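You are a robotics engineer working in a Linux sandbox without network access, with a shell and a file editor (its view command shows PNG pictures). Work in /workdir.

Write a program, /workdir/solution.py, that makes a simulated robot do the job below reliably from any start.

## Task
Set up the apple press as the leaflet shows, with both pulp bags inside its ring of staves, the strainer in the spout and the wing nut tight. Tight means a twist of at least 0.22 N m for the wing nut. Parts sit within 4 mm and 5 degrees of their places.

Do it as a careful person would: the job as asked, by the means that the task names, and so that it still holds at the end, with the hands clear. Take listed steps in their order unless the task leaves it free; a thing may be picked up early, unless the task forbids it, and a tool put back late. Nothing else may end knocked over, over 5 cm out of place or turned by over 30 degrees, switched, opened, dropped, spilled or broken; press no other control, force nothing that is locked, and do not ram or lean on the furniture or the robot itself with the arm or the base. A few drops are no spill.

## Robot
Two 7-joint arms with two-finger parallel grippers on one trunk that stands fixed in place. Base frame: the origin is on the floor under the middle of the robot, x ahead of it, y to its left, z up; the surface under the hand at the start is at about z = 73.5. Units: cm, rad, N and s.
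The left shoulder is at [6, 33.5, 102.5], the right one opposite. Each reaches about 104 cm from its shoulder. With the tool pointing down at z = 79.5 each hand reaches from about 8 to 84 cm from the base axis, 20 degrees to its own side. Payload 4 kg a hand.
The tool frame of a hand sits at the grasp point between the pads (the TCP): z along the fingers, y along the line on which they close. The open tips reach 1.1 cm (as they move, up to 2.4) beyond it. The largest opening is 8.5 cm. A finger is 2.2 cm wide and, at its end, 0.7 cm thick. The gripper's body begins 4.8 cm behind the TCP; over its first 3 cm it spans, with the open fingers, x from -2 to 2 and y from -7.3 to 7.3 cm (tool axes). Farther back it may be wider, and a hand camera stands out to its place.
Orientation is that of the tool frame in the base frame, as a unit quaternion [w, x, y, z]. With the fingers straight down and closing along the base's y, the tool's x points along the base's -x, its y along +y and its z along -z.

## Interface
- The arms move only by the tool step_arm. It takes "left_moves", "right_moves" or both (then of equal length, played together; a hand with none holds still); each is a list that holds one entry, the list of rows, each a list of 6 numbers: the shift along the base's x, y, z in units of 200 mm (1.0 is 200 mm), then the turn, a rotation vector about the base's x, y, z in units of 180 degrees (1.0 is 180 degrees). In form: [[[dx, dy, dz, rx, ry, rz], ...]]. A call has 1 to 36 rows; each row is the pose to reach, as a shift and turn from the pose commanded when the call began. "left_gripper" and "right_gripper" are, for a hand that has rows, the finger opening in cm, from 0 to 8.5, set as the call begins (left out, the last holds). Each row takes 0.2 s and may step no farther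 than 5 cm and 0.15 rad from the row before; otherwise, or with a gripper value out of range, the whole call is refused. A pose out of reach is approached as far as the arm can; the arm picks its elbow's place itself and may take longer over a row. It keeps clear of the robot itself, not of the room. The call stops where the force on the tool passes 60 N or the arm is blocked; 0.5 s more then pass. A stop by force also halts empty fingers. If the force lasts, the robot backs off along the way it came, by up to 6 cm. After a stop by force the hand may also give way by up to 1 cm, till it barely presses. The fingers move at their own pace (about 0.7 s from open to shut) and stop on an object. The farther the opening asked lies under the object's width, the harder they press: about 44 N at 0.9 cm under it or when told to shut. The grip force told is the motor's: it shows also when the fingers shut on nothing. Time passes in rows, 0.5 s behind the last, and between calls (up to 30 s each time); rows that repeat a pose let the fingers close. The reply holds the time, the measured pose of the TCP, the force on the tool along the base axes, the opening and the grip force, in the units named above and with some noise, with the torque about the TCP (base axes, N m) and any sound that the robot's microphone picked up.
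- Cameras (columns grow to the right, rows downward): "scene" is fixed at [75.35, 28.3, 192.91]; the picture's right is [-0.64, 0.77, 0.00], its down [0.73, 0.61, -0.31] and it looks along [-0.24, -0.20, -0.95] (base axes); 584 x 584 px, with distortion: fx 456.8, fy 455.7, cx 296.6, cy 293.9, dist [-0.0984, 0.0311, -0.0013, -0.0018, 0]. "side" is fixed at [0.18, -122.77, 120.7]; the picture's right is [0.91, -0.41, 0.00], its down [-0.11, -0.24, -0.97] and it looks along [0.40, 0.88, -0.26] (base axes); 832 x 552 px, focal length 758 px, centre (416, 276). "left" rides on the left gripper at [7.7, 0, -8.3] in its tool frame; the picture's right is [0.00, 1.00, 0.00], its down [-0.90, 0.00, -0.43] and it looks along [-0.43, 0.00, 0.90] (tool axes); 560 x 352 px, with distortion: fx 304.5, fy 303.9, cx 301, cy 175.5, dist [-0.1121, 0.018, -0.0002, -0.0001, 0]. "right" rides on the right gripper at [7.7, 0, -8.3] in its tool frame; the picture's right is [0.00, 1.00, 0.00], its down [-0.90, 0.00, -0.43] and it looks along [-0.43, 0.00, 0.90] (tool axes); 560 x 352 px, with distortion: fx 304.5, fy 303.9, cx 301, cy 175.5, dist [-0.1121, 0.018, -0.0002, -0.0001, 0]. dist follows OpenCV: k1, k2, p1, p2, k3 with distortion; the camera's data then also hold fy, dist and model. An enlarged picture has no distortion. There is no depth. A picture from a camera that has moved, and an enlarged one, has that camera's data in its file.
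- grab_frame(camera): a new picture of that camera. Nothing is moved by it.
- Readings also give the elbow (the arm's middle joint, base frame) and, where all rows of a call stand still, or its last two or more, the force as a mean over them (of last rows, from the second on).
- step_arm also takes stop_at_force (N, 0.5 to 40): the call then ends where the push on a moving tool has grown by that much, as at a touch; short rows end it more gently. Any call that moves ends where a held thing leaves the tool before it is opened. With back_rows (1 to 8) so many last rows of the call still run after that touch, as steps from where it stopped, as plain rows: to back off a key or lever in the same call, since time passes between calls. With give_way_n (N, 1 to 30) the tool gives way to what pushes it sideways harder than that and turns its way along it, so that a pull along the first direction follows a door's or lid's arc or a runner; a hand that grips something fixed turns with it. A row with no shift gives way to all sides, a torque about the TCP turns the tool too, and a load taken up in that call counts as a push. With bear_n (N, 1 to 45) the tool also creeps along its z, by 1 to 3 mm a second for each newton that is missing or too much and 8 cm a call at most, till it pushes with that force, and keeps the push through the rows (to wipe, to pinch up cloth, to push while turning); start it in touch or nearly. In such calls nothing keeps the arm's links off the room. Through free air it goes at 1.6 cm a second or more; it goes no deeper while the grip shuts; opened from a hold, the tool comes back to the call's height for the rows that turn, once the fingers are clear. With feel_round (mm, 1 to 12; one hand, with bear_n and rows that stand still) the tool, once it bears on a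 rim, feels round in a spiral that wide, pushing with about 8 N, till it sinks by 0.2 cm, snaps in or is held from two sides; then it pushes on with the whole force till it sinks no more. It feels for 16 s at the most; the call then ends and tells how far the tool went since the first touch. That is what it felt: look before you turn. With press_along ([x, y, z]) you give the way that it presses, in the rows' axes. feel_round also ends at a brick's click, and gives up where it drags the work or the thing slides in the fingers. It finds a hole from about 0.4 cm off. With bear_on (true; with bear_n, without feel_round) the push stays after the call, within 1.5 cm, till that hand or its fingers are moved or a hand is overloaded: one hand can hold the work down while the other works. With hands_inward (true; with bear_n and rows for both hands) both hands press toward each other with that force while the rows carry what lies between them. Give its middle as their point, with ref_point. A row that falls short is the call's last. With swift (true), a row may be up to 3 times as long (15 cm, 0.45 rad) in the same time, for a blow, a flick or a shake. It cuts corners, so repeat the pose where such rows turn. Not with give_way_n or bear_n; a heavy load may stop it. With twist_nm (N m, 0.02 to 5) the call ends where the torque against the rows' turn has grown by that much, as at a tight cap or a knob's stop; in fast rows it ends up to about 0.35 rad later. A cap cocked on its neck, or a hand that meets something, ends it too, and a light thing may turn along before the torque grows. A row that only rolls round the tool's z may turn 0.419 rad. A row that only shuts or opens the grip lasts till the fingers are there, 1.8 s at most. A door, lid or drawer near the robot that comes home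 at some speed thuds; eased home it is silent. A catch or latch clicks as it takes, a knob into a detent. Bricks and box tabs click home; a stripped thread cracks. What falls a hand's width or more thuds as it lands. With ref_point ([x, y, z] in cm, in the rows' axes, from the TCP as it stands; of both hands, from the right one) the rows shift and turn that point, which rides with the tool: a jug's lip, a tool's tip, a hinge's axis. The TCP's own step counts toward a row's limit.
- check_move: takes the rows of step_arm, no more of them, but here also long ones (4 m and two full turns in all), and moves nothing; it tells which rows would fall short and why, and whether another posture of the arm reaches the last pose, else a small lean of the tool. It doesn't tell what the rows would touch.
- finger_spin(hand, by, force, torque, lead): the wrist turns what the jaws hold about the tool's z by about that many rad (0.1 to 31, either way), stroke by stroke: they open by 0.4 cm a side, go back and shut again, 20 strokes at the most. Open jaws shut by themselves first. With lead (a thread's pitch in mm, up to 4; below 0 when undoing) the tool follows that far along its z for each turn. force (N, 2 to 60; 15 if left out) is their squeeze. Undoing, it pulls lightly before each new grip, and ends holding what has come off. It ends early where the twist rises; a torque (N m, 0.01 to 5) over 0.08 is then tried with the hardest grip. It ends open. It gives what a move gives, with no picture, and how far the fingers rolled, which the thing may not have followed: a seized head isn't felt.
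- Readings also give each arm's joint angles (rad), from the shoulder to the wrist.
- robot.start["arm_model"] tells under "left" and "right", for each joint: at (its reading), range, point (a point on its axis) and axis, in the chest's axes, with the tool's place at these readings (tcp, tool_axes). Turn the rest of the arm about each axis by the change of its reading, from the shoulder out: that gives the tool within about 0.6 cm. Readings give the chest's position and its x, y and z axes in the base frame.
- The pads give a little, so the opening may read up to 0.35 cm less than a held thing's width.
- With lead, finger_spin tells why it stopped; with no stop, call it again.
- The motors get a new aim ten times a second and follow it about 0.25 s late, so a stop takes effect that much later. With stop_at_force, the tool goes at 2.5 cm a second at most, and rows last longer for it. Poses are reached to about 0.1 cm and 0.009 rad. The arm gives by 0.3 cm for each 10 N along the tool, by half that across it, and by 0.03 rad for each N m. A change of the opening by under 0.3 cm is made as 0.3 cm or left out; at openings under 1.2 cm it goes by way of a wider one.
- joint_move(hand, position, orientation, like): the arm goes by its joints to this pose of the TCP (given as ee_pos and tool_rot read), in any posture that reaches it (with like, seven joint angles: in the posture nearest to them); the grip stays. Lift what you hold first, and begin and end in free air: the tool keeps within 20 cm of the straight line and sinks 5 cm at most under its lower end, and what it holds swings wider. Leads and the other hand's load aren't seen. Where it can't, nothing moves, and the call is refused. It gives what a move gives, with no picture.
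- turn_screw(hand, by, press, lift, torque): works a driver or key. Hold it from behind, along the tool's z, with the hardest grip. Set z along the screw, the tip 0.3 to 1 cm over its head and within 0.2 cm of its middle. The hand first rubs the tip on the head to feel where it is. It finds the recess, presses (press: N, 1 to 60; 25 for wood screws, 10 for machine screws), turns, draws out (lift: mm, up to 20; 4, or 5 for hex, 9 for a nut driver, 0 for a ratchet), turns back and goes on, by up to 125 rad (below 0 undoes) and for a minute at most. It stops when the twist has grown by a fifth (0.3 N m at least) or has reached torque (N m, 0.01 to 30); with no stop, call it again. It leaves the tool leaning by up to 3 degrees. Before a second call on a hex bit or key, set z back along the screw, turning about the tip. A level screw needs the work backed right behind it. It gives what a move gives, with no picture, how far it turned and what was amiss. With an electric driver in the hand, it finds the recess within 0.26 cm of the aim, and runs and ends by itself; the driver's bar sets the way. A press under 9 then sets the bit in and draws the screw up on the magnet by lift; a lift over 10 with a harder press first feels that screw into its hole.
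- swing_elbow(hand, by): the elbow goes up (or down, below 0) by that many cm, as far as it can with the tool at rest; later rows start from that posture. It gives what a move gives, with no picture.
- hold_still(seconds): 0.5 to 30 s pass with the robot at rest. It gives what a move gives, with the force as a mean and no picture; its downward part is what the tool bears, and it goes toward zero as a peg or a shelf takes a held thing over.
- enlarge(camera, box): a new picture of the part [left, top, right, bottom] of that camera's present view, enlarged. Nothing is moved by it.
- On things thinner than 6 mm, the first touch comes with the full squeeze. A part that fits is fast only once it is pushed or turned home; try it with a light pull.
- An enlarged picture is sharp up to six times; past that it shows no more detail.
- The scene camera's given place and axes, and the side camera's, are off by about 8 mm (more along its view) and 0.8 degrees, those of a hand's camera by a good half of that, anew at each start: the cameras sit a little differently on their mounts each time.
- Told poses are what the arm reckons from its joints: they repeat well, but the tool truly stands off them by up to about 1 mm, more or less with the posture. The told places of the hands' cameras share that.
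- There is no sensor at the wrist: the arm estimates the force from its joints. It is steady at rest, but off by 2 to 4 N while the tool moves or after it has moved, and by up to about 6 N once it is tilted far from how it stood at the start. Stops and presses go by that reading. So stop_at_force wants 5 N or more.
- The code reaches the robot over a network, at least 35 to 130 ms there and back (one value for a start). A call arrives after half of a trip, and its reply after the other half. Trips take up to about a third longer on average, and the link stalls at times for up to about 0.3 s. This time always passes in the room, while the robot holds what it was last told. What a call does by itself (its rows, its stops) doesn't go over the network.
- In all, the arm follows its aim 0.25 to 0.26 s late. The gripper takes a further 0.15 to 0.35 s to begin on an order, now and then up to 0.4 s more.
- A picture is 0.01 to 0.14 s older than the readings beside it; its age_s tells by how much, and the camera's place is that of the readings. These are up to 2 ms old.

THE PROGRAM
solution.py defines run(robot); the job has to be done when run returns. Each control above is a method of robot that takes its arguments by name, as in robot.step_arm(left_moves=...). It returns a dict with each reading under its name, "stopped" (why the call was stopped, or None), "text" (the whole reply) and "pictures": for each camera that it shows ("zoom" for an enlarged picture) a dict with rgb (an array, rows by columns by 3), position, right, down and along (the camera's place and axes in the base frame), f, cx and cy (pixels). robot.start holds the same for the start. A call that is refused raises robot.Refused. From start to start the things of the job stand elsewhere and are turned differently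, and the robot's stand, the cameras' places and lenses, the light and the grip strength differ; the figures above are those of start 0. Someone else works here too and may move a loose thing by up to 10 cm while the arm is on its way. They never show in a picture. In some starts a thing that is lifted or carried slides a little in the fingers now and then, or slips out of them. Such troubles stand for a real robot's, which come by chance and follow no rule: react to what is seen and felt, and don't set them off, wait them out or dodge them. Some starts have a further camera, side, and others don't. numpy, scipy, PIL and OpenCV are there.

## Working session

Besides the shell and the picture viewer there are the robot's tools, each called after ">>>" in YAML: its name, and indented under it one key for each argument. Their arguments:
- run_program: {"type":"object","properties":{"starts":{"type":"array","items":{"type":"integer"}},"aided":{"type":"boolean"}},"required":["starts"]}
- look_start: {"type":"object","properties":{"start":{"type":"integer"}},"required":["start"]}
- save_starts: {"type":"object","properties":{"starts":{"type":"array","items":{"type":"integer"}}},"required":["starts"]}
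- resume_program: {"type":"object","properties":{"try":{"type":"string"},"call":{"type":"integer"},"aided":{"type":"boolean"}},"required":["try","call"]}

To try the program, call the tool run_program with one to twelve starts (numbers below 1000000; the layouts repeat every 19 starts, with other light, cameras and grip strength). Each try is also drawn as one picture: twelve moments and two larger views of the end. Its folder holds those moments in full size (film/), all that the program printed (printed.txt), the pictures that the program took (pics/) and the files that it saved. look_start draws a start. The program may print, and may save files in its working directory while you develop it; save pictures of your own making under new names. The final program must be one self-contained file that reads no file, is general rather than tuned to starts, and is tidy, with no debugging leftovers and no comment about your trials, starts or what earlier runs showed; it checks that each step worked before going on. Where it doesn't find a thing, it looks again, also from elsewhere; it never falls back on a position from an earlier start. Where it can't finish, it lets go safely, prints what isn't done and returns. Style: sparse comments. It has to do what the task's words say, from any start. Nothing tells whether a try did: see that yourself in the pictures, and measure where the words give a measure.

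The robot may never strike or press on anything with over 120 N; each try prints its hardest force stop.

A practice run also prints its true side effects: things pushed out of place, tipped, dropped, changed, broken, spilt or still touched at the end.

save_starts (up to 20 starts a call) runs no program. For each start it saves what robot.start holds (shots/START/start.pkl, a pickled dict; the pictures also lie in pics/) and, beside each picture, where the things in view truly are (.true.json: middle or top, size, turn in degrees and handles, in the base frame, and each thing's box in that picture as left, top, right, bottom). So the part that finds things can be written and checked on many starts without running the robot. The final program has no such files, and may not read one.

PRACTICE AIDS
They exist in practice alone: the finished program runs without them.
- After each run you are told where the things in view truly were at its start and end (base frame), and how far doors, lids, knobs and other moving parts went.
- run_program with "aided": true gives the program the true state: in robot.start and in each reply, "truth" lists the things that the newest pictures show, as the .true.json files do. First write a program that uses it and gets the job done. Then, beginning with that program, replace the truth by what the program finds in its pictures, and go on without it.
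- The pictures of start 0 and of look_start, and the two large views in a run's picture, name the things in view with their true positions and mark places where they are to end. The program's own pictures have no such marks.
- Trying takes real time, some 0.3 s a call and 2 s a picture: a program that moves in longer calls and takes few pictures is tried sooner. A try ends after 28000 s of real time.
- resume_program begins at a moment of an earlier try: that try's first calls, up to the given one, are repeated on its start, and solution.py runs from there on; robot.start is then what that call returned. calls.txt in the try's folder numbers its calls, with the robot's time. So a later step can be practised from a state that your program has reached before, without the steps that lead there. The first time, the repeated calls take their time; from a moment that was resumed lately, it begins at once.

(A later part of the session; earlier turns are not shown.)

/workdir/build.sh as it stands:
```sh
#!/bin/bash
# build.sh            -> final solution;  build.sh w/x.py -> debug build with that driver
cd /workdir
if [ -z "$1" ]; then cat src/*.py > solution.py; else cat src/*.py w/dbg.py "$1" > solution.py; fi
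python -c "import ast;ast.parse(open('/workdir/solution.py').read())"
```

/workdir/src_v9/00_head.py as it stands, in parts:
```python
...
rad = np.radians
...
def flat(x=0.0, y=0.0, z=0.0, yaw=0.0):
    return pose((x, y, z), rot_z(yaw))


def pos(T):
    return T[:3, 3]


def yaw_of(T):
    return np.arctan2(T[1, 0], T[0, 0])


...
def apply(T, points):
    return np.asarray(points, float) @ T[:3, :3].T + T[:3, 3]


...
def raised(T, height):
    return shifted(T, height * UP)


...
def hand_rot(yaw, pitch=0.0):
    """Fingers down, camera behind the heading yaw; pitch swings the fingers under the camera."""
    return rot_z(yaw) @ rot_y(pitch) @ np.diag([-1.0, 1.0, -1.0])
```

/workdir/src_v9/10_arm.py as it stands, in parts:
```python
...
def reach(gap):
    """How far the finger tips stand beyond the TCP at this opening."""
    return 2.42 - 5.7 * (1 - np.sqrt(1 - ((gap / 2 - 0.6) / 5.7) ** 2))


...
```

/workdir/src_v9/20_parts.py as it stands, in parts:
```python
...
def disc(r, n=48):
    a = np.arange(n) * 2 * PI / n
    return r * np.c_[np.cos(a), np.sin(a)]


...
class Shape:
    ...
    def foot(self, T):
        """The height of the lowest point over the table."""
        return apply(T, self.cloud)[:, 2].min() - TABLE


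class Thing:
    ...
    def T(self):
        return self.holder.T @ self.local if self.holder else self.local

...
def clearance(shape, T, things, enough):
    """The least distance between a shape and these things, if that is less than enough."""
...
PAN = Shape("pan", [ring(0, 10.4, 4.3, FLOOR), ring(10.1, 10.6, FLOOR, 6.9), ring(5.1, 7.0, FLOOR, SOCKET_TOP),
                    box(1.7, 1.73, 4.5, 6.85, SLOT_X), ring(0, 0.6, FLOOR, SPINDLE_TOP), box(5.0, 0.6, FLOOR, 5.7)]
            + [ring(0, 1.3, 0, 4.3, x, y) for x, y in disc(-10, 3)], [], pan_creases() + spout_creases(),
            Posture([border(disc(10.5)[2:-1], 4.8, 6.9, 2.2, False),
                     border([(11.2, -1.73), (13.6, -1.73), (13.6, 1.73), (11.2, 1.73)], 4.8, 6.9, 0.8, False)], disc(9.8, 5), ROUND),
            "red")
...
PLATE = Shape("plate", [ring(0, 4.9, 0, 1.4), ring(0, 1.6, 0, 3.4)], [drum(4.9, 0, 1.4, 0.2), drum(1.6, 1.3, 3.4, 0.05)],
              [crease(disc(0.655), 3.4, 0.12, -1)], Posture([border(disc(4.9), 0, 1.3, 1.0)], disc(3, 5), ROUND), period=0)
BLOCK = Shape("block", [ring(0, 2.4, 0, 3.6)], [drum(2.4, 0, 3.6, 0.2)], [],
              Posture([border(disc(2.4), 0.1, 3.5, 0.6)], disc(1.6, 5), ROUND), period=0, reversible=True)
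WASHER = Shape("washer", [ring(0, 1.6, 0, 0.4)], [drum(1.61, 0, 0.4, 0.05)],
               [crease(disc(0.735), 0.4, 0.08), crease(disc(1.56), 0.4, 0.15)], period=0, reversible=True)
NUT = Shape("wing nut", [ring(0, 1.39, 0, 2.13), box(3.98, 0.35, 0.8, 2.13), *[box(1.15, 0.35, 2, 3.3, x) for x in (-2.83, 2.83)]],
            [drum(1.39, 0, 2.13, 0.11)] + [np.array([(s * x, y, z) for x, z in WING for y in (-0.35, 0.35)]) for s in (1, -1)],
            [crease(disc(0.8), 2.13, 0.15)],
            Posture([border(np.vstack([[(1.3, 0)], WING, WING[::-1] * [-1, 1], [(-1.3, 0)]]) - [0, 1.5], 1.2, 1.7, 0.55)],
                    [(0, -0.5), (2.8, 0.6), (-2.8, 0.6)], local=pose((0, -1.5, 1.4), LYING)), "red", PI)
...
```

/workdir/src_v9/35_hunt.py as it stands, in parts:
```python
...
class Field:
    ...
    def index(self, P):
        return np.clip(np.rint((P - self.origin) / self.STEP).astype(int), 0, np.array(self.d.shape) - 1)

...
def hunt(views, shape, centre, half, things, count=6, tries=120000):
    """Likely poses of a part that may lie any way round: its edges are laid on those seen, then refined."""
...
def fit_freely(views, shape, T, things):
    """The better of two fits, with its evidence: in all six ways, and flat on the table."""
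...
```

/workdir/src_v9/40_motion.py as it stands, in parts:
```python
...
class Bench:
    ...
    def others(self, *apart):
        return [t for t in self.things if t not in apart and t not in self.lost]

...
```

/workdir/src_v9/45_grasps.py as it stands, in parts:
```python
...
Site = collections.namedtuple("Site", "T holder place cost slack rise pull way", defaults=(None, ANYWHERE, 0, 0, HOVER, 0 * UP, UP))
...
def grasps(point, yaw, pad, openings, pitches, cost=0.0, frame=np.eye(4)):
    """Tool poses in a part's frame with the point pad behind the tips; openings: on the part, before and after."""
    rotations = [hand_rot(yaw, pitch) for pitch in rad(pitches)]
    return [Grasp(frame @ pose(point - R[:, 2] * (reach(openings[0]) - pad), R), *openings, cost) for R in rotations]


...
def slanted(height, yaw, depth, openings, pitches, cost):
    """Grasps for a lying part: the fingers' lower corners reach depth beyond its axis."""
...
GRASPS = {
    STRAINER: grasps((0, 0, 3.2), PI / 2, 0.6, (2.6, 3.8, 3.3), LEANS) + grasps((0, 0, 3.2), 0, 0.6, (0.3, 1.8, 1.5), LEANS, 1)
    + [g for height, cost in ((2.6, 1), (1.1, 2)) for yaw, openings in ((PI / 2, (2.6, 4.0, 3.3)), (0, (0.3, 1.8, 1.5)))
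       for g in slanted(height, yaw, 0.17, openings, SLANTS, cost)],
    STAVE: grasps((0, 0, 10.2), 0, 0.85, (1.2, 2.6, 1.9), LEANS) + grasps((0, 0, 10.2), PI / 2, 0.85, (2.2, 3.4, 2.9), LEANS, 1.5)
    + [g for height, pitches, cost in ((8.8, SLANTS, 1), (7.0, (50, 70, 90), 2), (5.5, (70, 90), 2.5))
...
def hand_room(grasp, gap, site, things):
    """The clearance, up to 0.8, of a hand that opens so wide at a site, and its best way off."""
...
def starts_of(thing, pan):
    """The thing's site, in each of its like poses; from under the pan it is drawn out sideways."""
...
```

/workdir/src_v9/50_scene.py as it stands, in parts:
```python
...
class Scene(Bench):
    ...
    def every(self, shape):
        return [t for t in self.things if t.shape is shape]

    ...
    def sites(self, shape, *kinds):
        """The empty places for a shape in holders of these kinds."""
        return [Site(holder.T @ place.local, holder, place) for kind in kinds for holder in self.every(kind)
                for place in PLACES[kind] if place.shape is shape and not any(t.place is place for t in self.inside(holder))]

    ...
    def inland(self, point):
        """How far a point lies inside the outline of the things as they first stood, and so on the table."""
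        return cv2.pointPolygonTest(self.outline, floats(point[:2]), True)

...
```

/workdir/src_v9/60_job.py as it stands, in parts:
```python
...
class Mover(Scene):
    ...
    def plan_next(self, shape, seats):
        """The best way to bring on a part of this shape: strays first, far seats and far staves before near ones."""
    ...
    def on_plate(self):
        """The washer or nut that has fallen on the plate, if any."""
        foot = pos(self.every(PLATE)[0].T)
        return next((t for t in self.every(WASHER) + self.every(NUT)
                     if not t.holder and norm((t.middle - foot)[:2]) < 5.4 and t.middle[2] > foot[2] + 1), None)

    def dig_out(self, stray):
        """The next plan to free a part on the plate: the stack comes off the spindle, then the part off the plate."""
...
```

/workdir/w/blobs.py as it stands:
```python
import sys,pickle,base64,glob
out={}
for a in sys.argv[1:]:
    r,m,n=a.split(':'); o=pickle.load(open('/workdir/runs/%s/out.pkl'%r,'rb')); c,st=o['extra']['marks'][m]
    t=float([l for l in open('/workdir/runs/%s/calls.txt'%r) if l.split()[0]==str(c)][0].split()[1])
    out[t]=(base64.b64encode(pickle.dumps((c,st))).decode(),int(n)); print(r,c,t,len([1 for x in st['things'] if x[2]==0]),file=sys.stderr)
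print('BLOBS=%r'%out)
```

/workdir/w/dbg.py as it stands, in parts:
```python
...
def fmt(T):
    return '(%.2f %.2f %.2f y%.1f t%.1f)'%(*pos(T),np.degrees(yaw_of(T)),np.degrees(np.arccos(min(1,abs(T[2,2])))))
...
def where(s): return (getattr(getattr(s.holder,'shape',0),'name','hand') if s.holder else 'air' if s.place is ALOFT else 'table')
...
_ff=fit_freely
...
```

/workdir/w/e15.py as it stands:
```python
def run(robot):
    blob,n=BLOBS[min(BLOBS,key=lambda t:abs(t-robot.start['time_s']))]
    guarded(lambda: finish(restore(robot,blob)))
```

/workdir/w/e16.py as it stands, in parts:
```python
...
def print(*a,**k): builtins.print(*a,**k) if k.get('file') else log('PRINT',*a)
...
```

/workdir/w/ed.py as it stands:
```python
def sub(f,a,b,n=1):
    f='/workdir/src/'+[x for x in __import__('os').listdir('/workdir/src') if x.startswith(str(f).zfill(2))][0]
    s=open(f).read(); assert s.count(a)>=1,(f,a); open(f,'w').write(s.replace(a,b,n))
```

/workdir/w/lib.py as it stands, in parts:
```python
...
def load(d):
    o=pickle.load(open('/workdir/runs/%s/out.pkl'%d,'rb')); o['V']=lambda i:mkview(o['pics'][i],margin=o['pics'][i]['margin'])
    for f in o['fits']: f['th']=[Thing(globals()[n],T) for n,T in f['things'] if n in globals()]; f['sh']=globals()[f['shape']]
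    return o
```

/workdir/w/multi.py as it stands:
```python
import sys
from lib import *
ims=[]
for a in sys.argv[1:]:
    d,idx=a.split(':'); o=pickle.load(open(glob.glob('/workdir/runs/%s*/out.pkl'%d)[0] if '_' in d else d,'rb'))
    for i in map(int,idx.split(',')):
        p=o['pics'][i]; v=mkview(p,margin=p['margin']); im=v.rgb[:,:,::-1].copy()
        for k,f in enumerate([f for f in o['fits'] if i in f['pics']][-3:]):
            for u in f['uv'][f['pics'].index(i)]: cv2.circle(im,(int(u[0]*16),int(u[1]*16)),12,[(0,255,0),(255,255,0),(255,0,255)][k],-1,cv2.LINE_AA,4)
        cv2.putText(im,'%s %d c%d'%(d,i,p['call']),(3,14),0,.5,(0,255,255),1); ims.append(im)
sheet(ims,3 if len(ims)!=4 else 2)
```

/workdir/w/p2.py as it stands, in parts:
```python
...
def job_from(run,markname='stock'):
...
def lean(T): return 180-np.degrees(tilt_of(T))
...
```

```bash
cd /workdir/w; awk '/DROP/{f=1} f' ../runs/043_start131/log.txt | grep -E 'PLAN|LOCATED|PRINT|stop_at_force' | cut -c1-190 | head -50
```

```text
[415] PRINT Trouble: the plate dropped
[432] LOCATED plate (44.41 16.29 77.19 y67.1 t14.6) [44.83 16.35 75.55] table
[436]   step l 9 {'stop_at_force': 10} t1093 [44.18 16.11 76.75] g 0.0 F [ 0.4 -0.4  0.5] M [ 0.11  0.12 -0.16] q [-0.2  0.8 -0.4  2.1 -0.1  0.3 -2.7]  
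[437] PRINT Trouble: the plate had to be pushed free
[456] LOCATED plate (41.66 10.26 76.90 y-178.8 t0.0) [41.66 10.26 75.2 ] table
[460]   step l 7 {'stop_at_force': 10} t1194 [45.82  9.69 76.69] g 0.0 F [ 2.7  1.7 -0.2] M [-0.29  0.18 -0.19] q [ 0.5  0.8 -0.4  1.8  0.9  0.8 -1.5]  
[461] PRINT Trouble: the plate had to be pushed free
[478] LOCATED plate (39.94 10.42 76.90 y-10.3 t0.0) [39.94 10.42 75.2 ] table
[482]   step l 7 {'stop_at_force': 10} t1289 [43.64  8.29 76.31] g 0.0 F [-1.  -1.   0.1] M [ 0.21 -0.12 -0.13] q [ 0.3  0.8 -0.4  1.8  0.5  0.6  1.1]  
[483] PRINT Trouble: the plate had to be pushed free
[500] LOCATED plate (38.38 11.18 76.90 y-154.6 t0.0) [38.38 11.18 75.2 ] table
[504]   step l 7 {'stop_at_force': 10} t1380 [42.02  9.1  76.31] g 0.0 F [ 0.8 -1.1 -0.5] M [ 0.2   0.16 -0.05] q [ 0.3  0.7 -0.4  1.9  0.4  0.6 -2. ]  
[505] PRINT Trouble: the plate had to be pushed free
[523] LOCATED plate (36.85 12.12 76.90 y-67.1 t0.0) [36.85 12.12 75.2 ] table
[527]   step l 7 {'stop_at_force': 10} t1477 [40.54 10.   76.29] g 0.0 F [ 2.2  1.3 -1. ] M [-0.27  0.21 -0.1 ] q [ 0.3  0.7 -0.4  2.   0.5  0.5 -2.1]  
[528] PRINT Trouble: the plate had to be pushed free
```

```bash
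cd /workdir/w; awk '/DROP/{f=1} f' ../runs/043_start149/log.txt | grep -E 'free|LOCATE|search' | cut -c1-130 | head -24; echo; awk '/DROP/{f=1} f' ../runs/043_start143/log.txt | grep -E 'free|LOCATE|search' | cut -c1-130 | head -16; sed -n '/^def evidence/,/^def /p;/^def fit_leaning/,/^def /p;/^def holes_down/,/^def /p' ../src/30_vision.py
```

```text
[448] LOCATE block (61.81 12.72 94.85 y-175.3 t0.4)
[457] search block [101, 102] [('0.13', '(66.55 -0.49 73.50 y0.0 t0.0)')]
[457] free block [101, 102, 103, 104] 0.10 [64.69  1.37 75.9 ] tilt 90
[457] free block [101, 102, 103, 104] 0.06 [63.44  3.15 75.9 ] tilt 90
[457] free block [101, 102, 103, 104] 0.07 [64.67  0.61 75.9 ] tilt 90
[457] free block [101, 102, 103, 104] 0.14 [65.49  0.3  76.01] tilt 80
[457] free block [101, 102, 103, 104] 0.10 [64.44  1.4  75.9 ] tilt 90
[457] free block [101, 102, 103, 104] 0.08 [63.17  2.92 81.56] tilt 69
[457] free block [101, 102, 103, 104] 0.04 [55.  -5.9 75.9] tilt 90
[457] free block [101, 102, 103, 104] 0.08 [54.16 -4.76 75.9 ] tilt 90
[465] free block [105, 106, 107, 108] 0.08 [65.77 12.44 89.37] tilt 32
[465] free block [105, 106, 107, 108] 0.08 [65.77 12.44 89.37] tilt 32
[465] free block [105, 106, 107, 108] 0.19 [60.86  9.02 88.03] tilt 80
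[465] free block [105, 106, 107, 108] 0.19 [66.03 11.34 91.9 ] tilt 78
[465] free block [105, 106, 107, 108] 0.03 [61.96  8.64 75.9 ] tilt 90
[473] free block [109, 110, 111, 112] 0.04 [54.7  -4.96 75.9 ] tilt 90
[473] free block [109, 110, 111, 112] 0.04 [54.7  -4.96 75.9 ] tilt 90
[473] free block [109, 110, 111, 112] 0.37 [58.39 -5.89 78.27] tilt 84
[473] free block [109, 110, 111, 112] 0.26 [58.28 -6.27 78.9 ] tilt 85
[473] free block [109, 110, 111, 112] 0.46 [58.33 -5.97 78.41] tilt 85
[482] search block [113, 114] [('0.14', '(65.36 -1.00 73.50 y0.0 t0.0)')]
[482] free block [113, 114, 115, 116] 0.08 [65.09 26.13 75.9 ] tilt 90
[482] free block [113, 114, 115, 116] 0.07 [72.48 13.75 85.41] tilt 84
[482] free block [113, 114, 115, 116] 0.05 [65.02 26.14 75.9 ] tilt 90

[413] LOCATE plate (52.09 10.50 94.53 y174.4 t0.3)
[422] search plate [93, 94] []
[422] free plate [93, 94, 95, 96] 0.90 [49.82 15.49 91.61] tilt 0
[422] free plate [93, 94, 95, 96] 0.91 [49.82 15.49 91.61] tilt 0
[422] free plate [93, 94, 95, 96] 0.94 [49.82 15.49 89.62] tilt 180
[422] free plate [93, 94, 95, 96] 0.07 [58.99  4.32 78.4 ] tilt 90
[422] free plate [93, 94, 95, 96] 0.10 [60.77  6.2  84.02] tilt 82
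[422] free plate [93, 94, 95, 96] 0.29 [61.06  5.99 83.85] tilt 80
[422] free plate [93, 94, 95, 96] 0.13 [26.51 -2.37 78.02] tilt 55
[422] free plate [93, 94, 95, 96] 0.91 [49.82 15.49 91.61] tilt 0
[430] free plate [97, 98, 99, 100] 0.91 [49.83 15.54 91.61] tilt 0
[430] free plate [97, 98, 99, 100] 0.59 [50.   15.43 90.63] tilt 174
[430] free plate [97, 98, 99, 100] 0.91 [49.83 15.54 91.61] tilt 0
[430] free plate [97, 98, 99, 100] 0.90 [49.83 15.54 91.61] tilt 0
[430] free plate [97, 98, 99, 100] 0.95 [49.83 15.53 89.63] tilt 180
[430] LOCATED plate (49.83 15.52 91.33 y-122.2 t0.3) [49.83 15.53 89.63] table
def fit_leaning(views, shape, T, things):
    """The pose near T of a part that may lean on its foot."""
    poses = [turned(T, (*turn, 0), pos(T)) for turn in grid((0, 0), rad(7.7), rad(0.7))]
    T = poses[best_of(views, shape, T, poses, things, 0.14)]
    return fit(views, shape, T, things, freedom=FREE * [0.05, 0.05, 0.02, 0.3, 0.3, 1], about=pos(T))


def evidence(views, shape, T, things):
def evidence(views, shape, T, things):
    """The support for a pose, leaving out the worst of several pictures; none where a like part is known to be."""
    if any(t.shape is shape and shape.distance(apply(inv(t.T) @ T, shape.middle)) < 0 for t in things):
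        return 0.0
    return np.mean(sorted(view.support(shape, T, things) for view in views)[len(views) > 2:])


def template_scores(views, colour, borders, places, yaw, margin):
def holes_down(views, T, things):
    """The strainer's pose with its foot at the end where the pictures show its holes."""
    ends = []
    for z in (0.95, 2.85):
        x, z = grid((0, z), (0.9, 0.6), 0.1).T
        P = apply(T, np.c_[x, 0 * x, z])
        busy = [np.linalg.norm(v.look_up(v.grain(0.5), P), axis=1)[v.sees(P) & ~v.hidden(P, things)]
                for v in views if abs(unit(v.C - pos(T)) @ T[:3, 1]) > 0.4]
        ends.append(np.concatenate(busy + [np.full(30, 0.2)]).mean())
    return T @ STRAINER.flip if ends[1] > ends[0] else T
```

```bash
cd /workdir/w; python multi.py 043_start149:101,102,103,104
```

```text
(no output)
```

View /workdir/w/a.png

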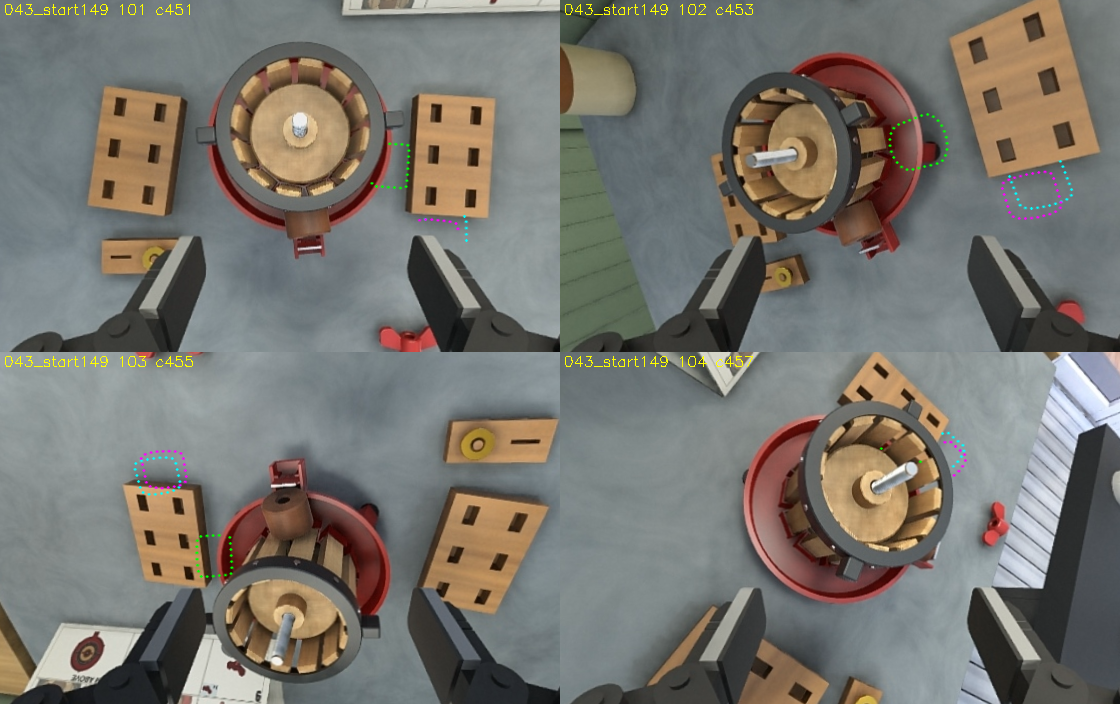

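```bash
cd /workdir/w; cat > t51.py <<'E'
from p2 import *
P=builtins.print
j=job_from('043_start149','l448'); o=load('043_start149'); b=j.every(BLOCK)[0]; others=j.others(b)
views=[o['V'](i) for i in (101,102,103,104)]
QUIET[0]=True
def rep(name,Ts,t0):
    P(name,'%.1fs'%(time.time()-t0),[('%.2f'%s,apply(T,BLOCK.middle).round(1)) for s,T in [_ff(views,BLOCK,T,others) for T in Ts]])
t0=time.time(); rep('pan12',hunt(views,BLOCK,pos(j.pan.T),12,others,4),t0)
t0=time.time(); rep('near',hunt(views,BLOCK,np.array([55.5,12,82]),5,others,4),t0)
for d in disc(6.5,4):
    t0=time.time(); rep('q',hunt(views,BLOCK,pos(j.pan.T)+[*d,0],7,others,2),t0)
E
python t51.py
```

```text
Traceback (most recent call last):
  File "/workdir/w/t51.py", line 8, in <module>
    t0=time.time(); rep('pan12',hunt(views,BLOCK,pos(j.pan.T),12,others,4),t0)
                    ~~~^^^^^^^^^^^^^^^^^^^^^^^^^^^^^^^^^^^^^^^^^^^^^^^^^^^^^^^
  File "/workdir/w/t51.py", line 7, in rep
    P(name,'%.1fs'%(time.time()-t0),[('%.2f'%s,apply(T,BLOCK.middle).round(1)) for s,T in [_ff(views,BLOCK,T,others) for T in Ts]])
                                                                                           ^^^
NameError: name '_ff' is not defined
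```

```bash
cd /workdir/w; sed -i 's/_ff(/fit_freely(/' t51.py; python t51.py; sed -n '/^class View/,/^def /p' ../src/30_vision.py
```

```text
pan12 10.2s [('0.06', array([64.1, -0.1, 75.9])), ('0.13', array([65.3,  0.1, 76.5])), ('0.07', array([64.1,  1.5, 75.9])), ('0.11', array([65.5,  0.2, 75.9]))]
near 8.8s [('0.04', array([62.3, 18.7, 83.7])), ('0.03', array([62.3, 18.5, 84.3])), ('0.10', array([62.3, 19. , 83.9])), ('0.11', array([62.3, 19. , 83.7]))]
q 9.7s [('0.25', array([72.4, 11.1, 85.9])), ('0.03', array([64.3, 21. , 75.9]))]
q 10.0s [('0.03', array([63.1, 23.9, 75.9])), ('0.06', array([62.4, 19.1, 83.8]))]
q 10.4s [('0.03', array([62.6, 18.6, 75.9])), ('0.14', array([58.9,  8.1, 84.1]))]
q 11.3s [('0.06', array([64.8,  0.6, 75.9])), ('0.06', array([63.7,  0. , 75.9]))]
class View:
    """A hand camera's picture without distortion, and where it was taken from."""

    def __init__(self, picture, tcp, gap, error, margin):
        rgb = np.ascontiguousarray(picture["rgb"])
        self.f, self.centre = picture["f"], np.array([picture["cx"], picture["cy"]])
        if picture.get("dist") is not None:
            K = np.array([[self.f, 0, picture["cx"]], [0, picture.get("fy", self.f), picture["cy"]], [0, 0, 1]])
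            straight = K.copy()
            straight[1, 1] = self.f
            rgb = cv2.undistort(rgb, K, np.array(picture["dist"], float), None, straight)
        self.rgb = rgb
        self.img = cv2.GaussianBlur(rgb.astype(np.float32), (0, 0), 0.7)
        u, _, vt = np.linalg.svd(np.array([picture["right"], picture["down"], picture["along"]], float).T)
        self.tool = pose(tcp, u @ vt @ MOUNT[:3, :3].T)
        self.correct(error)
        self.blocked = np.ones(rgb.shape[:2], np.uint8)
        self.blocked[3:-3, 3:-3] = 0
        self.cover([apply(self.tool, prism(oblong(a + margin, b + margin, x, y), z0, z1 + margin))
                    for _, x, y, a, b, z0, z1 in hand_shape(round(gap, 1)).bulk[:10]])
        self.maps, self.grains = {}, {}

    def correct(self, error):
        T = self.tool @ MOUNT @ error
        self.C, self.R = pos(T), T[:3, :3]

    def project(self, P):
        q = (P - self.C) @ self.R
        return q[..., :2] / np.maximum(q[..., 2:], 0.5) * self.f + self.centre

    def look_up(self, image, P):
        uv = np.rint(self.project(P)).astype(int)
        h, w = image.shape[:2]
        return image[np.clip(uv[..., 1], 0, h - 1), np.clip(uv[..., 0], 0, w - 1)]

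    def sees(self, P):
        return self.look_up(self.blocked, P) == 0

    def cover(self, solids, mask=None):
        for solid in solids:
            hull = cv2.convexHull(np.clip(self.project(solid), -9000, 9000).astype(np.int32))
            cv2.fillConvexPoly(self.blocked if mask is None else mask, hull, 1)

    def without(self, things):
        """This picture with those things masked."""
        view, mask = copy.copy(self), self.blocked.copy()
        self.cover([apply(t.T, skin(block)) for t in things for block in t.shape.bulk], mask)
        view.blocked = cv2.dilate(mask, np.ones((7, 7), np.uint8))
        return view

    def colour(self, name):
        """Colour classes from 0 to 1, judged against the table's grey."""
        if not self.maps:
            logs = np.log(self.img + 6)
            samples = np.vstack([self.look_up(logs, MID_TABLE[self.sees(MID_TABLE)]), *logs[::24, ::24]])
            r, g, b = samples.T
            grey = (r - b < 0.12) & (g - r < 0.25) & (g > np.log(50))
            base = np.median(samples[grey] if grey.sum() > 5 else samples[:, [1, 1, 1]], axis=0)
            r, g, b = (logs - base).transpose(2, 0, 1)
            bright = g / np.clip(np.log(261) - base[1], 0.05, 0.5)
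            bleached = ramp(bright, 0.4, 0.9) * (0.15 * ramp(r - b, 0.03, 0.08) + 0.3 * (self.img[..., 1] > 245))
            red = ramp(r - g - 1.5 * np.maximum(g - b, 0), 0.12, 0.3)
            self.maps = dict(warm=ramp(r - b + bleached, 0.1, 0.22), paper=ramp(bright, 0.4, 0.75), dark=-g, red=red,
                             ruddy=cv2.erode(red, np.ones((9, 9), np.uint8)), brass=ramp(g - b - abs(r - g), 0.2, 0.7))
        return self.maps[name]

    def grain(self, blur):
        """Sharp edges as vectors of twice their angle, blurred by so many pixels."""
        if not self.grains:
            sharp = np.log(self.img + 20) - cv2.GaussianBlur(np.log(self.img + 20), (0, 0), 2.0)
            gx, gy = [cv2.Sobel(sharp, cv2.CV_32F, *order, scale=0.125) for order in ((1, 0), (0, 1))]
            xx, yy, xy = (gx * gx).sum(2), (gy * gy).sum(2), (gx * gy).sum(2)
            self.grains[0] = np.dstack([yy - xx, -2 * xy]) / (xx + yy + 6 * np.median(xx + yy) + 1e-5)[..., None]
        blur = round(blur, 1)
        if blur not in self.grains:
            self.grains[blur] = cv2.GaussianBlur(self.grains[0], (0, 0), blur)
        return self.grains[blur]

    def hidden(self, P, things):
        """Which points lie in or behind these things."""
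        rays = (self.C - P) / np.linalg.norm(self.C - P, axis=1)[:, None]
        out = np.zeros(len(P), bool)
        for thing in things:
            to_middle = thing.middle - P
            t = (to_middle * rays).sum(1)
            near = ~out & (np.linalg.norm(to_middle - t[:, None] * rays, axis=1) < thing.shape.radius)
            if near.any():
                M, t = inv(thing.T), np.maximum(t[near] - thing.shape.radius, 0.1)
                start, way = apply(M, P[near]), rays[near] @ M[:3, :3].T
                least = np.inf
                for _ in range(14):
                    d = thing.shape.distance(start + t[:, None] * way)
                    least, t = np.minimum(least, d), t + np.maximum(d, 0.15)
                out[near] = least < 0.02
        return out

    def edges(self, shape, T, things=()):
        """The shape's edges that this picture should show: points, directions and shades."""
        solids = [apply(T, s) for s in shape.solids]
        E = shape.creases if (self.C - apply(T, shape.high)) @ T[:3, 2] > 0 else shape.under
        out = [np.c_[apply(T, E[:, :3]), E[:, 3:6] @ T[:3, :3].T, E[:, 6]]]
        for solid in solids:
            uv = self.project(solid).astype(np.float32)
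            hull = cv2.convexHull(uv, returnPoints=False)[:, 0]
            P, D = along(solid[hull], 6.0, measure=uv[hull])
            others = np.zeros_like(self.blocked)
            depth = norm(solid.mean(0) - self.C)
            self.cover([s for s in solids if s is not solid and norm(s.mean(0) - self.C) < depth + 0.5], others)
            out.append(np.c_[P, D, np.zeros(len(P))][self.look_up(others, P) == 0])
        E = np.vstack(out)
        E = E[self.sees(E[:, :3])]
        return E[~self.hidden(E[:, :3], things)]

    def headings(self, P, Q):
        """The picture's directions from points P to Q."""
        d = self.project(Q) - self.project(P)
        return d / (np.linalg.norm(d, axis=-1, keepdims=True) + 1e-9)

    def backing(self, grain, P, d):
        """How strongly the picture shows an edge along d at P."""
        g = self.look_up(grain, P)
        return self.sees(P) * (g[..., 0] * (d[..., 0] ** 2 - d[..., 1] ** 2) + g[..., 1] * 2 * d[..., 0] * d[..., 1])

    def support(self, shape, T, things=()):
        """The share of the shape's edges that the picture shows, in the direction where it is least."""
        E = self.edges(shape, T, things)
        P, d = E[:, :3], self.headings(E[:, :3], E[:, :3] + 0.01 * E[:, 3:6])
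        shown = self.backing(self.grain(max(1.2, 0.035 * self.f / norm(pos(T) - self.C))), P, d) > 0.12
        if shape.colour in ("warm", "dark"):
            shown &= self.look_up(self.colour("ruddy"), P) < 0.5  # an edge with red on both sides is the pan's own
        return np.linalg.eigvals(np.linalg.solve(d.T @ d + 0.5 * np.eye(2), d[shown].T @ d[shown])).real.min()

    def match(self, E, span):
        """For each edge point: the way across it, and how far that way the picture's edge lies."""
        P, D = E[:, :3], E[:, 3:6]
        across = np.cross(D, self.C - P)
        across /= np.linalg.norm(across, axis=1)[:, None] + 1e-9
        pixel = (P - self.C) @ self.R[:, 2] / self.f
        width = max(1.5, span / np.median(pixel))
        k = np.arange(-np.ceil(width) - 1, np.ceil(width) + 1.1, 0.5)
        profile = 0
        for j in (-1, 0, 1):
            Q = P[:, None] + pixel[:, None, None] * (across[:, None] * k[:, None] + j * D[:, None])
            uv = self.project(Q).astype(np.float32)
            profile = profile + cv2.remap(self.img, uv, None, cv2.INTER_LINEAR, borderMode=cv2.BORDER_REPLICATE) / 3
        slope = profile[:, 2:] - profile[:, :-2]
        k = k[1:-1]
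        strength = np.linalg.norm(slope, axis=2) * (E[:, 6:] * slope.sum(2) <= 0)
        mid = strength[:, 1:-1]
        merit = np.sqrt(mid) * (mid >= strength[:, 2:]) * (mid > strength[:, :-2]) * np.exp(-0.5 * (k[1:-1] / width) ** 2)
        i, j = np.arange(len(P)), merit.argmax(1) + 1
        a, b, c = strength[i, j - 1], strength[i, j], strength[i, j + 1]
        offset = (k[j] + 0.25 * (a - c) / np.minimum(a - 2 * b + c, -1e-6)) * pixel
        return across, offset, (merit.max(1) > 0) & (b > 5)


def fit(views, shape, T, things=(), spans=SPANS, freedom=None, about=None, start=0.0, arm=None):
```

```bash
cd /workdir/w; cat > t52.py <<'E'
from p2 import *
P=builtins.print
def last(run,k=-1):
    o=pickle.load(open('/workdir/runs/%s/out.pkl'%run,'rb')); return [m for m in o['extra']['marks'] if m[0]=='l']
extra=[g for p in (-60,-45,-30,-15,15,30,45,60) for g in grasps((np.sign(p)*SG*1.1*np.cos(rad(p)),0,1.1*abs(np.sin(rad(p)))),0,0,(3.2,4.0,4.0),[p],3)] if 0 else None
for p in (30,-30):
    R=hand_rot(0,rad(p)); P(p,R[:,0],R[:,2])
    for g in slanted(0,0,0,(3.2,4,4),[abs(p)],0): P(apply(g.tool,[[1.1,0,reach(3.2)],[-1.1,0,reach(3.2)]]).round(2).tolist())
for run in ('043_start140','043_start148','043_start135'): P(run,last(run))
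j=job_from('043_start135','l720'); j.lost=[]; pl=j.every(PLATE)[0]; n=j.every(NUT)[0]; P(fmt(n.T),fmt(pl.T))
for gi,g in enumerate(GRASPS[PLATE][:10]):
    P(gi,'%.2f'%max(hand_room(g,g.before,s,j.others(pl))[0] for s in starts_of(pl,j.pan)),'%.2f'%max(hand_room(g,3.7,s,j.others(pl))[0] for s in starts_of(pl,j.pan)),end='; ')
for pad in (.7,.4):
  for h in (2.7,3.0):
    g=grasps((0,0,h),0,pad,(3.2,3.8,3.7),[0])[0]
    P('\n',pad,h,max((hand_room(g,g.before,Site(pl.T@flat(yaw=a)),j.others(pl))[0],a) for a in rad(np.arange(0,180,3))))
E
python t52.py
```

```text
30 [-0.87  0.    0.5 ] [-0.5   0.   -0.87]
[[0.0, 0.0, 0.55], [1.91, 0.0, -0.55]]
[[-1.91, 0.0, -0.55], [0.0, 0.0, 0.55]]
-30 [-0.87  0.   -0.5 ] [ 0.5   0.   -0.87]
[[0.0, 0.0, 0.55], [1.91, 0.0, -0.55]]
[[-1.91, 0.0, -0.55], [0.0, 0.0, 0.55]]
043_start140 ['l425', 'l478', 'l529', 'l546']
043_start148 ['l454', 'l539']
043_start135 ['l360', 'l512', 'l564', 'l603', 'l620', 'l658', 'l703', 'l720']
(53.08 8.93 87.35 y-164.9 t89.5) (54.37 4.59 84.50 y173.6 t0.0)
0 -0.14 -0.03; 1 -0.20 -0.10; 2 -0.20 -0.10; 3 -0.08 -0.09; 4 -0.08 -0.09; 5 -0.38 -0.13; 6 -0.38 -0.13; 7 -0.45 -0.38; 8 -0.45 -0.38; 9 -0.53 -0.56; 
 0.7 2.7 (np.float64(0.09435183357584709), np.float64(1.9373154697137058))

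 0.7 3.0 (np.float64(0.0969079054304034), np.float64(1.9373154697137058))

 0.4 2.7 (np.float64(0.0969079054304034), np.float64(1.9373154697137058))

 0.4 3.0 (np.float64(0.09985568837942926), np.float64(1.9373154697137058))
```

```bash
cd /workdir/w; cat > /tmp/e.py <<'E'
from ed import sub
sub(45,'''LEANS = np.array(''','''def by_corner(pitches, openings, cost):
    """Grasps for a flat part with the fingers' lower corners at its foot."""
    return [g for pitch in pitches for g in grasps(1.1 * np.sign(pitch) * hand_rot(0, rad(pitch))[:, 0], 0, 0, openings, [pitch], cost)]


LEANS = np.array(''')
sub(45,'''LEANS[:7], cost)],
    NUT''','''LEANS[:7], cost)]
    + by_corner((-55, -40, -20, 20, 40, 55), (3.2, 4.2, 3.9), 4),
    NUT''')
sub(45,'''(1.4, 2.8, 2.4), 2),
''','''(1.4, 2.8, 2.4), 2)
    + [g for yaw in rad((0, 5, 10)) for g in grasps((0, 0, 2.7), yaw, 0.7, (3.2, 3.75, 3.7), [0], 4)],
''')
E
PYTHONPATH=.:$PYTHONPATH python /tmp/e.py
cat > t53.py <<'E'
from p2 import *
P=builtins.print
def show(p): P(p and ('%s %s c%.1f g%d lean %.0f>%.0f %s pull %s'%(p.thing.shape.name,p.arm.side,p.cost,[g is p.grasp for g in GRASPS[p.thing.shape]].index(True),lean(p.start.T@p.grasp.tool),lean(p.goal.T@p.grasp.tool),where(p.goal),p.start.pull)))
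for run,m in (('043_start140','l546'),('043_start148','l539')):
    j=job_from(run,m); j.lost=[]; w=j.every(WASHER)[0]; P(fmt(w.T))
    for gi,g in enumerate(GRASPS[WASHER]):
        P(gi,'%.2f'%max(hand_room(g,g.before,s,j.others(w))[0] for s in starts_of(w,j.pan)),end='; ')
    t=time.time(); show(j.plan_next(WASHER,j.sites(WASHER,PAN))); P(time.time()-t)
j=job_from('043_start135','l720'); j.lost=[]; show(j.dig_out(j.on_plate()))
E
python t53.py
```

```text
(62.50 -2.60 79.30 y-130.8 t31.0)
0 -0.26; 1 -0.16; 2 -0.09; 3 -0.33; 4 -0.33; 5 -0.25; 6 -0.31; 7 -0.22; 8 -0.17; 9 -0.17; 10 -0.16; 11 -0.16; 12 -0.17; 13 -0.17; 14 -0.24; 15 -0.22; 16 -0.22; 17 -0.16; 18 -0.16; 19 -0.17; 20 -0.16; 21 -0.40; 22 -0.18; 23 -0.18; 24 -0.18; 25 -0.18; 26 -0.16; None
54.138696908950806
(56.63 22.43 73.50 y-4.8 t0.0)
0 -0.20; 1 -0.39; 2 -0.39; 3 -0.58; 4 -0.58; 5 -0.75; 6 -0.75; 7 -1.03; 8 -0.04; 9 -0.04; 10 -0.23; 11 -0.23; 12 -0.40; 13 -0.40; 14 -1.18; 15 -0.54; 16 -0.94; 17 -0.11; 18 -0.11; 19 -0.28; 20 -0.28; 21 -1.87; 22 -0.20; 23 -0.47; 24 -0.91; 25 -0.20; 26 0.12; washer left c9.9 g26 lean 55>55 pan pull [-2.4  1.8  0. ]
1.2462925910949707
None
```

```bash
cd /workdir/w; cat > t54.py <<'E'
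from p2 import *
P=builtins.print
j=job_from('043_start135','l720'); j.lost=[]; pl=j.every(PLATE)[0]; n=j.every(NUT)[0]
P([ (t.shape.name,where(t)) for t in j.things if t.shape in (WASHER,BLOCK,PLATE,NUT)])
for g in GRASPS[PLATE][-3:]:
    r=sorted(((hand_room(g,g.before,s,j.others(pl))[0],np.degrees(yaw_of(s.T))) for s in starts_of(pl,j.pan)),reverse=True)[:3]; P(np.round(r,3).tolist())
    r=sorted(((hand_room(g,g.before,s,j.others(pl,n))[0],np.degrees(yaw_of(s.T))) for s in starts_of(pl,j.pan)),reverse=True)[:3]; P(np.round(r,3).tolist())
E
python t54.py
```

```text
[('plate', 'pan'), ('washer', 'tray'), ('wing nut', 'table'), ('block', 'table')]
[[-0.027, 113.574], [-0.027, -66.426], [-0.079, -51.426]]
[[0.376, 173.574], [0.376, 158.574], [0.376, 143.574]]
[[0.039, 98.574], [0.039, -81.426], [-0.027, 113.574]]
[[0.376, 173.574], [0.376, 158.574], [0.376, 143.574]]
[[-0.029, 113.574], [-0.029, -66.426], [-0.043, -81.426]]
[[0.376, 173.574], [0.376, 158.574], [0.376, 143.574]]
```

```bash
cd /workdir/w; cat > /tmp/e.py <<'E'
from ed import sub
sub(45,'''(1.4, 2.8, 2.4), 2)
    + [g for yaw in rad((0, 5, 10)) for g in grasps((0, 0, 2.7), yaw, 0.7, (3.2, 3.75, 3.7), [0], 4)],
''','''(1.4, 2.8, 2.4), 2),
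''')
sub(50,'''for T in starts), key=lambda f: f[0])
''','''for T in starts), key=lambda f: f[0] + 0.05 * f[1][2, 2])
        T = raised(T, next((h for h in np.arange(0, 0.2, 0.02) if clearance(shape, raised(T, h), others, 0) > -0.01), 0))
''')
sub(60,'''                                       > min(self.inland(thing.middle), 0) - 2, range(1, 11))''','''                                       > min(self.inland(thing.middle) - 0.3, -2), range(1, 11))''')
sub(60,'''            if shape.foot(thing.T) < 0.4:
''','''            if shape.foot(thing.T) < 0.4 and self.retries[thing] < MOST_SHOVES:
''')
sub(60,'''SWIVEL = {''','''MOST_SHOVES = 7
SWIVEL = {''')
E
PYTHONPATH=.:$PYTHONPATH python /tmp/e.py; diff -r ../src ../src_v9; python -c "
import pickle
for s in (141,146,143,148):
    o=pickle.load(open('/workdir/runs/043_start%d/out.pkl'%s,'rb')); print(s,[m for m in o['extra']['marks'] if m[0]=='l'][:8])
"; grep -h 'pushed free' ../runs/0*/log.txt | wc -l; grep -c 'pushed free' ../runs/0*/log.txt | grep -v ':0'
```

```text
diff -r ../src/45_grasps.py ../src_v9/45_grasps.py
32,36d31
< def by_corner(pitches, openings, cost):
<     """Grasps for a flat part with the fingers' lower corners at its foot."""
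<     return [g for pitch in pitches for g in grasps(1.1 * np.sign(pitch) * hand_rot(0, rad(pitch))[:, 0], 0, 0, openings, [pitch], cost)]
< 
< 
55,56c50
<     WASHER: [g for tips, cost in ((-0.35, 0), (0, 1), (0.12, 3)) for g in grasps((0, 0, tips), 0, 0, (3.2, 4.4, 4.0), LEANS[:7], cost)]
<     + by_corner((-55, -40, -20, 20, 40, 55), (3.2, 4.2, 3.9), 4),
---
>     WASHER: [g for tips, cost in ((-0.35, 0), (0, 1), (0.12, 3)) for g in grasps((0, 0, tips), 0, 0, (3.2, 4.4, 4.0), LEANS[:7], cost)],
diff -r ../src/50_scene.py ../src_v9/50_scene.py
136,137c136
<         sure, T = max((fit_freely(views, shape, T, others) for T in starts), key=lambda f: f[0] + 0.05 * f[1][2, 2])
<         T = raised(T, next((h for h in np.arange(0, 0.2, 0.02) if clearance(shape, raised(T, h), others, 0) > -0.01), 0))
---
>         sure, T = max((fit_freely(views, shape, T, others) for T in starts), key=lambda f: f[0])
diff -r ../src/60_job.py ../src_v9/60_job.py
10d9
< MOST_SHOVES = 7
277c276
<                                        > min(self.inland(thing.middle) - 0.3, -2), range(1, 11))
---
>                                        > min(self.inland(thing.middle), 0) - 2, range(1, 11))
295c294
<             if shape.foot(thing.T) < 0.4 and self.retries[thing] < MOST_SHOVES:
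---
>             if shape.foot(thing.T) < 0.4:
141 ['l460', 'l496', 'l532', 'l551']
146 ['l458', 'l494', 'l530', 'l549', 'l1009', 'l1080', 'l1151', 'l1222']
143 ['l413']
148 ['l454', 'l539']
48
../runs/028_start77/log.txt:1
../runs/033_start81/log.txt:3
../runs/033_start86/log.txt:39
../runs/043_start131/log.txt:5
```

```bash
cd /workdir/w; cat > /tmp/e.py <<'E'
from ed import sub
sub(50,'''        sure, T = max((fit_freely(views, shape, T, others) for T in starts), key=lambda f: f[0] + 0.05 * f[1][2, 2])
''','''        upright = 0.05 * (shape is PLATE)  # upside down, it has no hub to be missed in the pictures
        sure, T = max((fit_freely(views, shape, T, others) for T in starts), key=lambda f: f[0] + upright * f[1][2, 2])
''')
E
PYTHONPATH=.:$PYTHONPATH python /tmp/e.py; python blobs.py 043_start141:l532:1 043_start146:l530:1 043_start143:l413:1 043_start148:l454:1 > b.py; cat b.py e15.py > drv.py; cd ..; ./build.sh w/drv.py
```

```text
043_start141 532 1342.3 16
043_start146 530 1317.4 16
043_start143 413 1010.9 16
043_start148 454 1051.1 18
```

>>> resume_program:
  try: "043_start143"
  call: 413
  aided: true

```text
start 143: the program ran to its end; ended at 1499 s after 209 calls; force stops 0; side effects: none; picture: runs/045_start143/film.png
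truly, at the start (base frame, cm): apple press pan middle [51.0, 9.9, 83.4], turned -96.0 degrees; beech stave middle [44.8, 36.7, 79.6], turned 2.0 degrees; beech stave middle [50.2, 36.9, 79.6], turned 2.0 degrees; beech stave middle [55.6, 37.0, 79.6], turned 2.0 degrees; beech stave middle [44.9, 31.5, 79.6], turned 2.0 degrees; beech stave middle [50.3, 31.7, 79.6], turned 2.0 degrees; beech stave middle [55.7, 31.8, 79.6], turned 2.0 degrees; beech stave middle [48.6, -9.4, 79.6], turned -1.0 degrees; beech stave middle [54.0, -9.5, 79.6], turned -1.0 degrees; beech stave middle [59.4, -9.5, 79.6], turned -1.0 degrees; beech stave middle [48.5, -14.6, 79.6], turned -1.0 degrees; beech stave middle [53.9, -14.7, 79.6], turned -1.0 degrees; beech stave middle [59.3, -14.7, 79.6], turned -1.0 degrees; apple pulp bag middle [34.4, 46.6, 76.5], turned -125.0 degrees; apple pulp bag middle [40.0, 58.5, 76.5], turned -162.0 degrees; spout strainer middle [35.7, 35.5, 75.8], turned -85.0 degrees
truly, at the end (base frame, cm): apple press pan middle [51.0, 9.9, 83.4], turned -96.0 degrees; beech stave middle [50.1, 4.2, 84.0], turned -21.0 degrees; beech stave middle [53.1, 3.9, 84.0], turned -171.0 degrees; beech stave middle [56.0, 5.1, 84.0], turned -141.0 degrees; beech stave middle [56.9, 13.5, 84.0], turned -51.0 degrees; beech stave middle [58.2, 10.7, 84.0], turned -81.0 degrees; beech stave middle [57.8, 7.6, 84.0], turned -110.0 degrees; beech stave middle [48.4, 14.4, 84.0], turned -141.0 degrees; beech stave middle [51.3, 15.7, 84.0], turned -171.0 degrees; beech stave middle [54.4, 15.4, 84.0], turned -20.0 degrees; beech stave middle [46.6, 11.9, 84.0], turned -111.0 degrees; beech stave middle [46.3, 8.8, 84.0], turned 100.0 degrees; beech stave middle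 [47.6, 6.0, 84.0], turned 130.0 degrees; apple pulp bag middle [52.7, 12.6, 81.5], turned 83.0 degrees; apple pulp bag middle [51.9, 6.8, 81.5], turned -97.0 degrees; spout strainer middle [40.3, 11.0, 80.4], turned -96.0 degrees
[620] done
```

>>> resume_program:
  try: "043_start146"
  call: 530
  aided: true

```text
start 146: the program ran to its end; ended at 3361 s after 819 calls; force stops 0; side effects: none; picture: runs/046_start146/film.png
truly, at the start (base frame, cm): apple press pan middle [64.4, 13.7, 83.4], turned -92.0 degrees; beech stave middle [59.3, 34.9, 79.6], turned 11.0 degrees; beech stave middle [64.6, 35.9, 79.6], turned 11.0 degrees; beech stave middle [69.9, 37.0, 79.6], turned 11.0 degrees; beech stave middle [60.3, 29.8, 79.6], turned 11.0 degrees; beech stave middle [65.6, 30.8, 79.6], turned 11.0 degrees; beech stave middle [70.9, 31.9, 79.6], turned 11.0 degrees; beech stave middle [60.7, -3.1, 79.6], turned -18.0 degrees; beech stave middle [65.8, -4.8, 79.6], turned -18.0 degrees; beech stave middle [71.0, -6.4, 79.6], turned -18.0 degrees; beech stave middle [59.1, -8.1, 79.6], turned -18.0 degrees; beech stave middle [64.2, -9.7, 79.6], turned -18.0 degrees; beech stave middle [69.4, -11.4, 79.6], turned -18.0 degrees; apple pulp bag middle [44.5, 45.7, 76.5], turned -31.0 degrees; apple pulp bag middle [45.7, 58.8, 76.5], turned -105.0 degrees; spout strainer middle [43.2, 30.6, 75.8], turned -116.0 degrees
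truly, at the end (base frame, cm): apple press pan middle [64.4, 13.7, 83.4], turned -92.0 degrees; beech stave middle [67.4, 19.4, 84.0], turned -17.0 degrees; beech stave middle [70.0, 17.8, 84.0], turned -47.0 degrees; beech stave middle [71.4, 15.0, 84.0], turned -78.0 degrees; beech stave middle [63.8, 7.9, 84.0], turned -17.0 degrees; beech stave middle [66.9, 7.8, 84.0], turned 12.0 degrees; beech stave middle [69.6, 9.3, 84.0], turned 43.0 degrees; beech stave middle [61.5, 18.1, 84.0], turned -138.0 degrees; beech stave middle [64.3, 19.5, 84.0], turned 12.0 degrees; beech stave middle [71.3, 11.9, 84.0], turned 73.0 degrees; beech stave middle [59.8, 15.5, 84.0], turned 72.0 degrees; beech stave middle [59.7, 12.4, 84.0], turned -77.0 degrees; beech stave middle [61.2, 9.6, 84.0], turned -47.0 degrees; apple pulp bag middle [65.9, 16.4, 81.5], turned 86.0 degrees; spout strainer middle [53.6, 14.1, 80.4], turned 88.0 degrees; top hoop middle [65.6, 13.6, 88.8], turned -92.0 degrees
[557] Trouble: the washer was missed
[574] Trouble: the washer cannot be taken where it seems to lie
[763] Trouble: the tray does not take the washer
[834] Trouble: the tray does not take the washer
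[905] Trouble: the tray does not take the washer
[976] Trouble: the tray does not take the washer
[1047] Trouble: the tray does not take the washer
[1076] Trouble: the washer slipped out of the fingers
[1101] Trouble: the washer was missed
[1124] Trouble: the washer was missed
[1347] done
```

>>> resume_program:
  try: "043_start148"
  call: 454
  aided: true

```text
start 148: the program ran to its end; ended at 1448 s after 173 calls; force stops 0; side effects: none; picture: runs/047_start148/film.png
truly, at the start (base frame, cm): apple press pan middle [63.2, 16.7, 83.4], turned -96.0 degrees; beech stave middle [54.5, 38.5, 79.6], turned -1.0 degrees; beech stave middle [59.9, 38.4, 79.6], turned -1.0 degrees; beech stave middle [65.3, 38.4, 79.6], turned -1.0 degrees; beech stave middle [54.4, 33.3, 79.6], turned -1.0 degrees; beech stave middle [59.8, 33.2, 79.6], turned -1.0 degrees; beech stave middle [65.2, 33.2, 79.6], turned -1.0 degrees; beech stave middle [50.0, -6.4, 79.6], turned 31.0 degrees; beech stave middle [54.6, -3.7, 79.6], turned 31.0 degrees; beech stave middle [59.3, -0.9, 79.6], turned 31.0 degrees; beech stave middle [52.6, -10.9, 79.6], turned 31.0 degrees; beech stave middle [57.3, -8.1, 79.6], turned 31.0 degrees; beech stave middle [61.9, -5.4, 79.6], turned 31.0 degrees; apple pulp bag middle [46.4, 51.9, 76.5], turned -156.0 degrees; apple pulp bag middle [54.9, 62.2, 76.5], turned -180.0 degrees; spout strainer middle [43.5, 38.8, 75.8], turned -79.0 degrees
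truly, at the end (base frame, cm): apple press pan middle [63.2, 16.7, 83.4], turned -96.0 degrees; beech stave middle [58.5, 15.7, 84.0], turned 99.0 degrees; beech stave middle [62.2, 11.0, 84.0], turned -21.0 degrees; beech stave middle [68.1, 11.8, 84.0], turned -141.0 degrees; beech stave middle [58.8, 18.7, 84.0], turned 68.0 degrees; beech stave middle [63.5, 22.4, 84.0], turned 9.0 degrees; beech stave middle [69.0, 20.3, 84.0], turned -51.0 degrees; beech stave middle [60.7, 21.2, 84.0], turned -142.0 degrees; beech stave middle [66.6, 22.1, 84.0], turned 159.0 degrees; beech stave middle [70.3, 17.4, 84.0], turned -81.0 degrees; beech stave middle [59.7, 12.8, 84.0], turned 129.0 degrees; beech stave middle [65.3, 10.6, 84.0], turned 9.0 degrees; beech stave middle [70.0, 14.4, 84.0], turned 69.0 degrees; apple pulp bag middle [64.8, 19.3, 81.5], turned 83.0 degrees; apple pulp bag middle [64.1, 13.6, 81.5], turned -93.0 degrees; spout strainer middle [52.5, 17.9, 80.4], turned -96.0 degrees
[625] done
```

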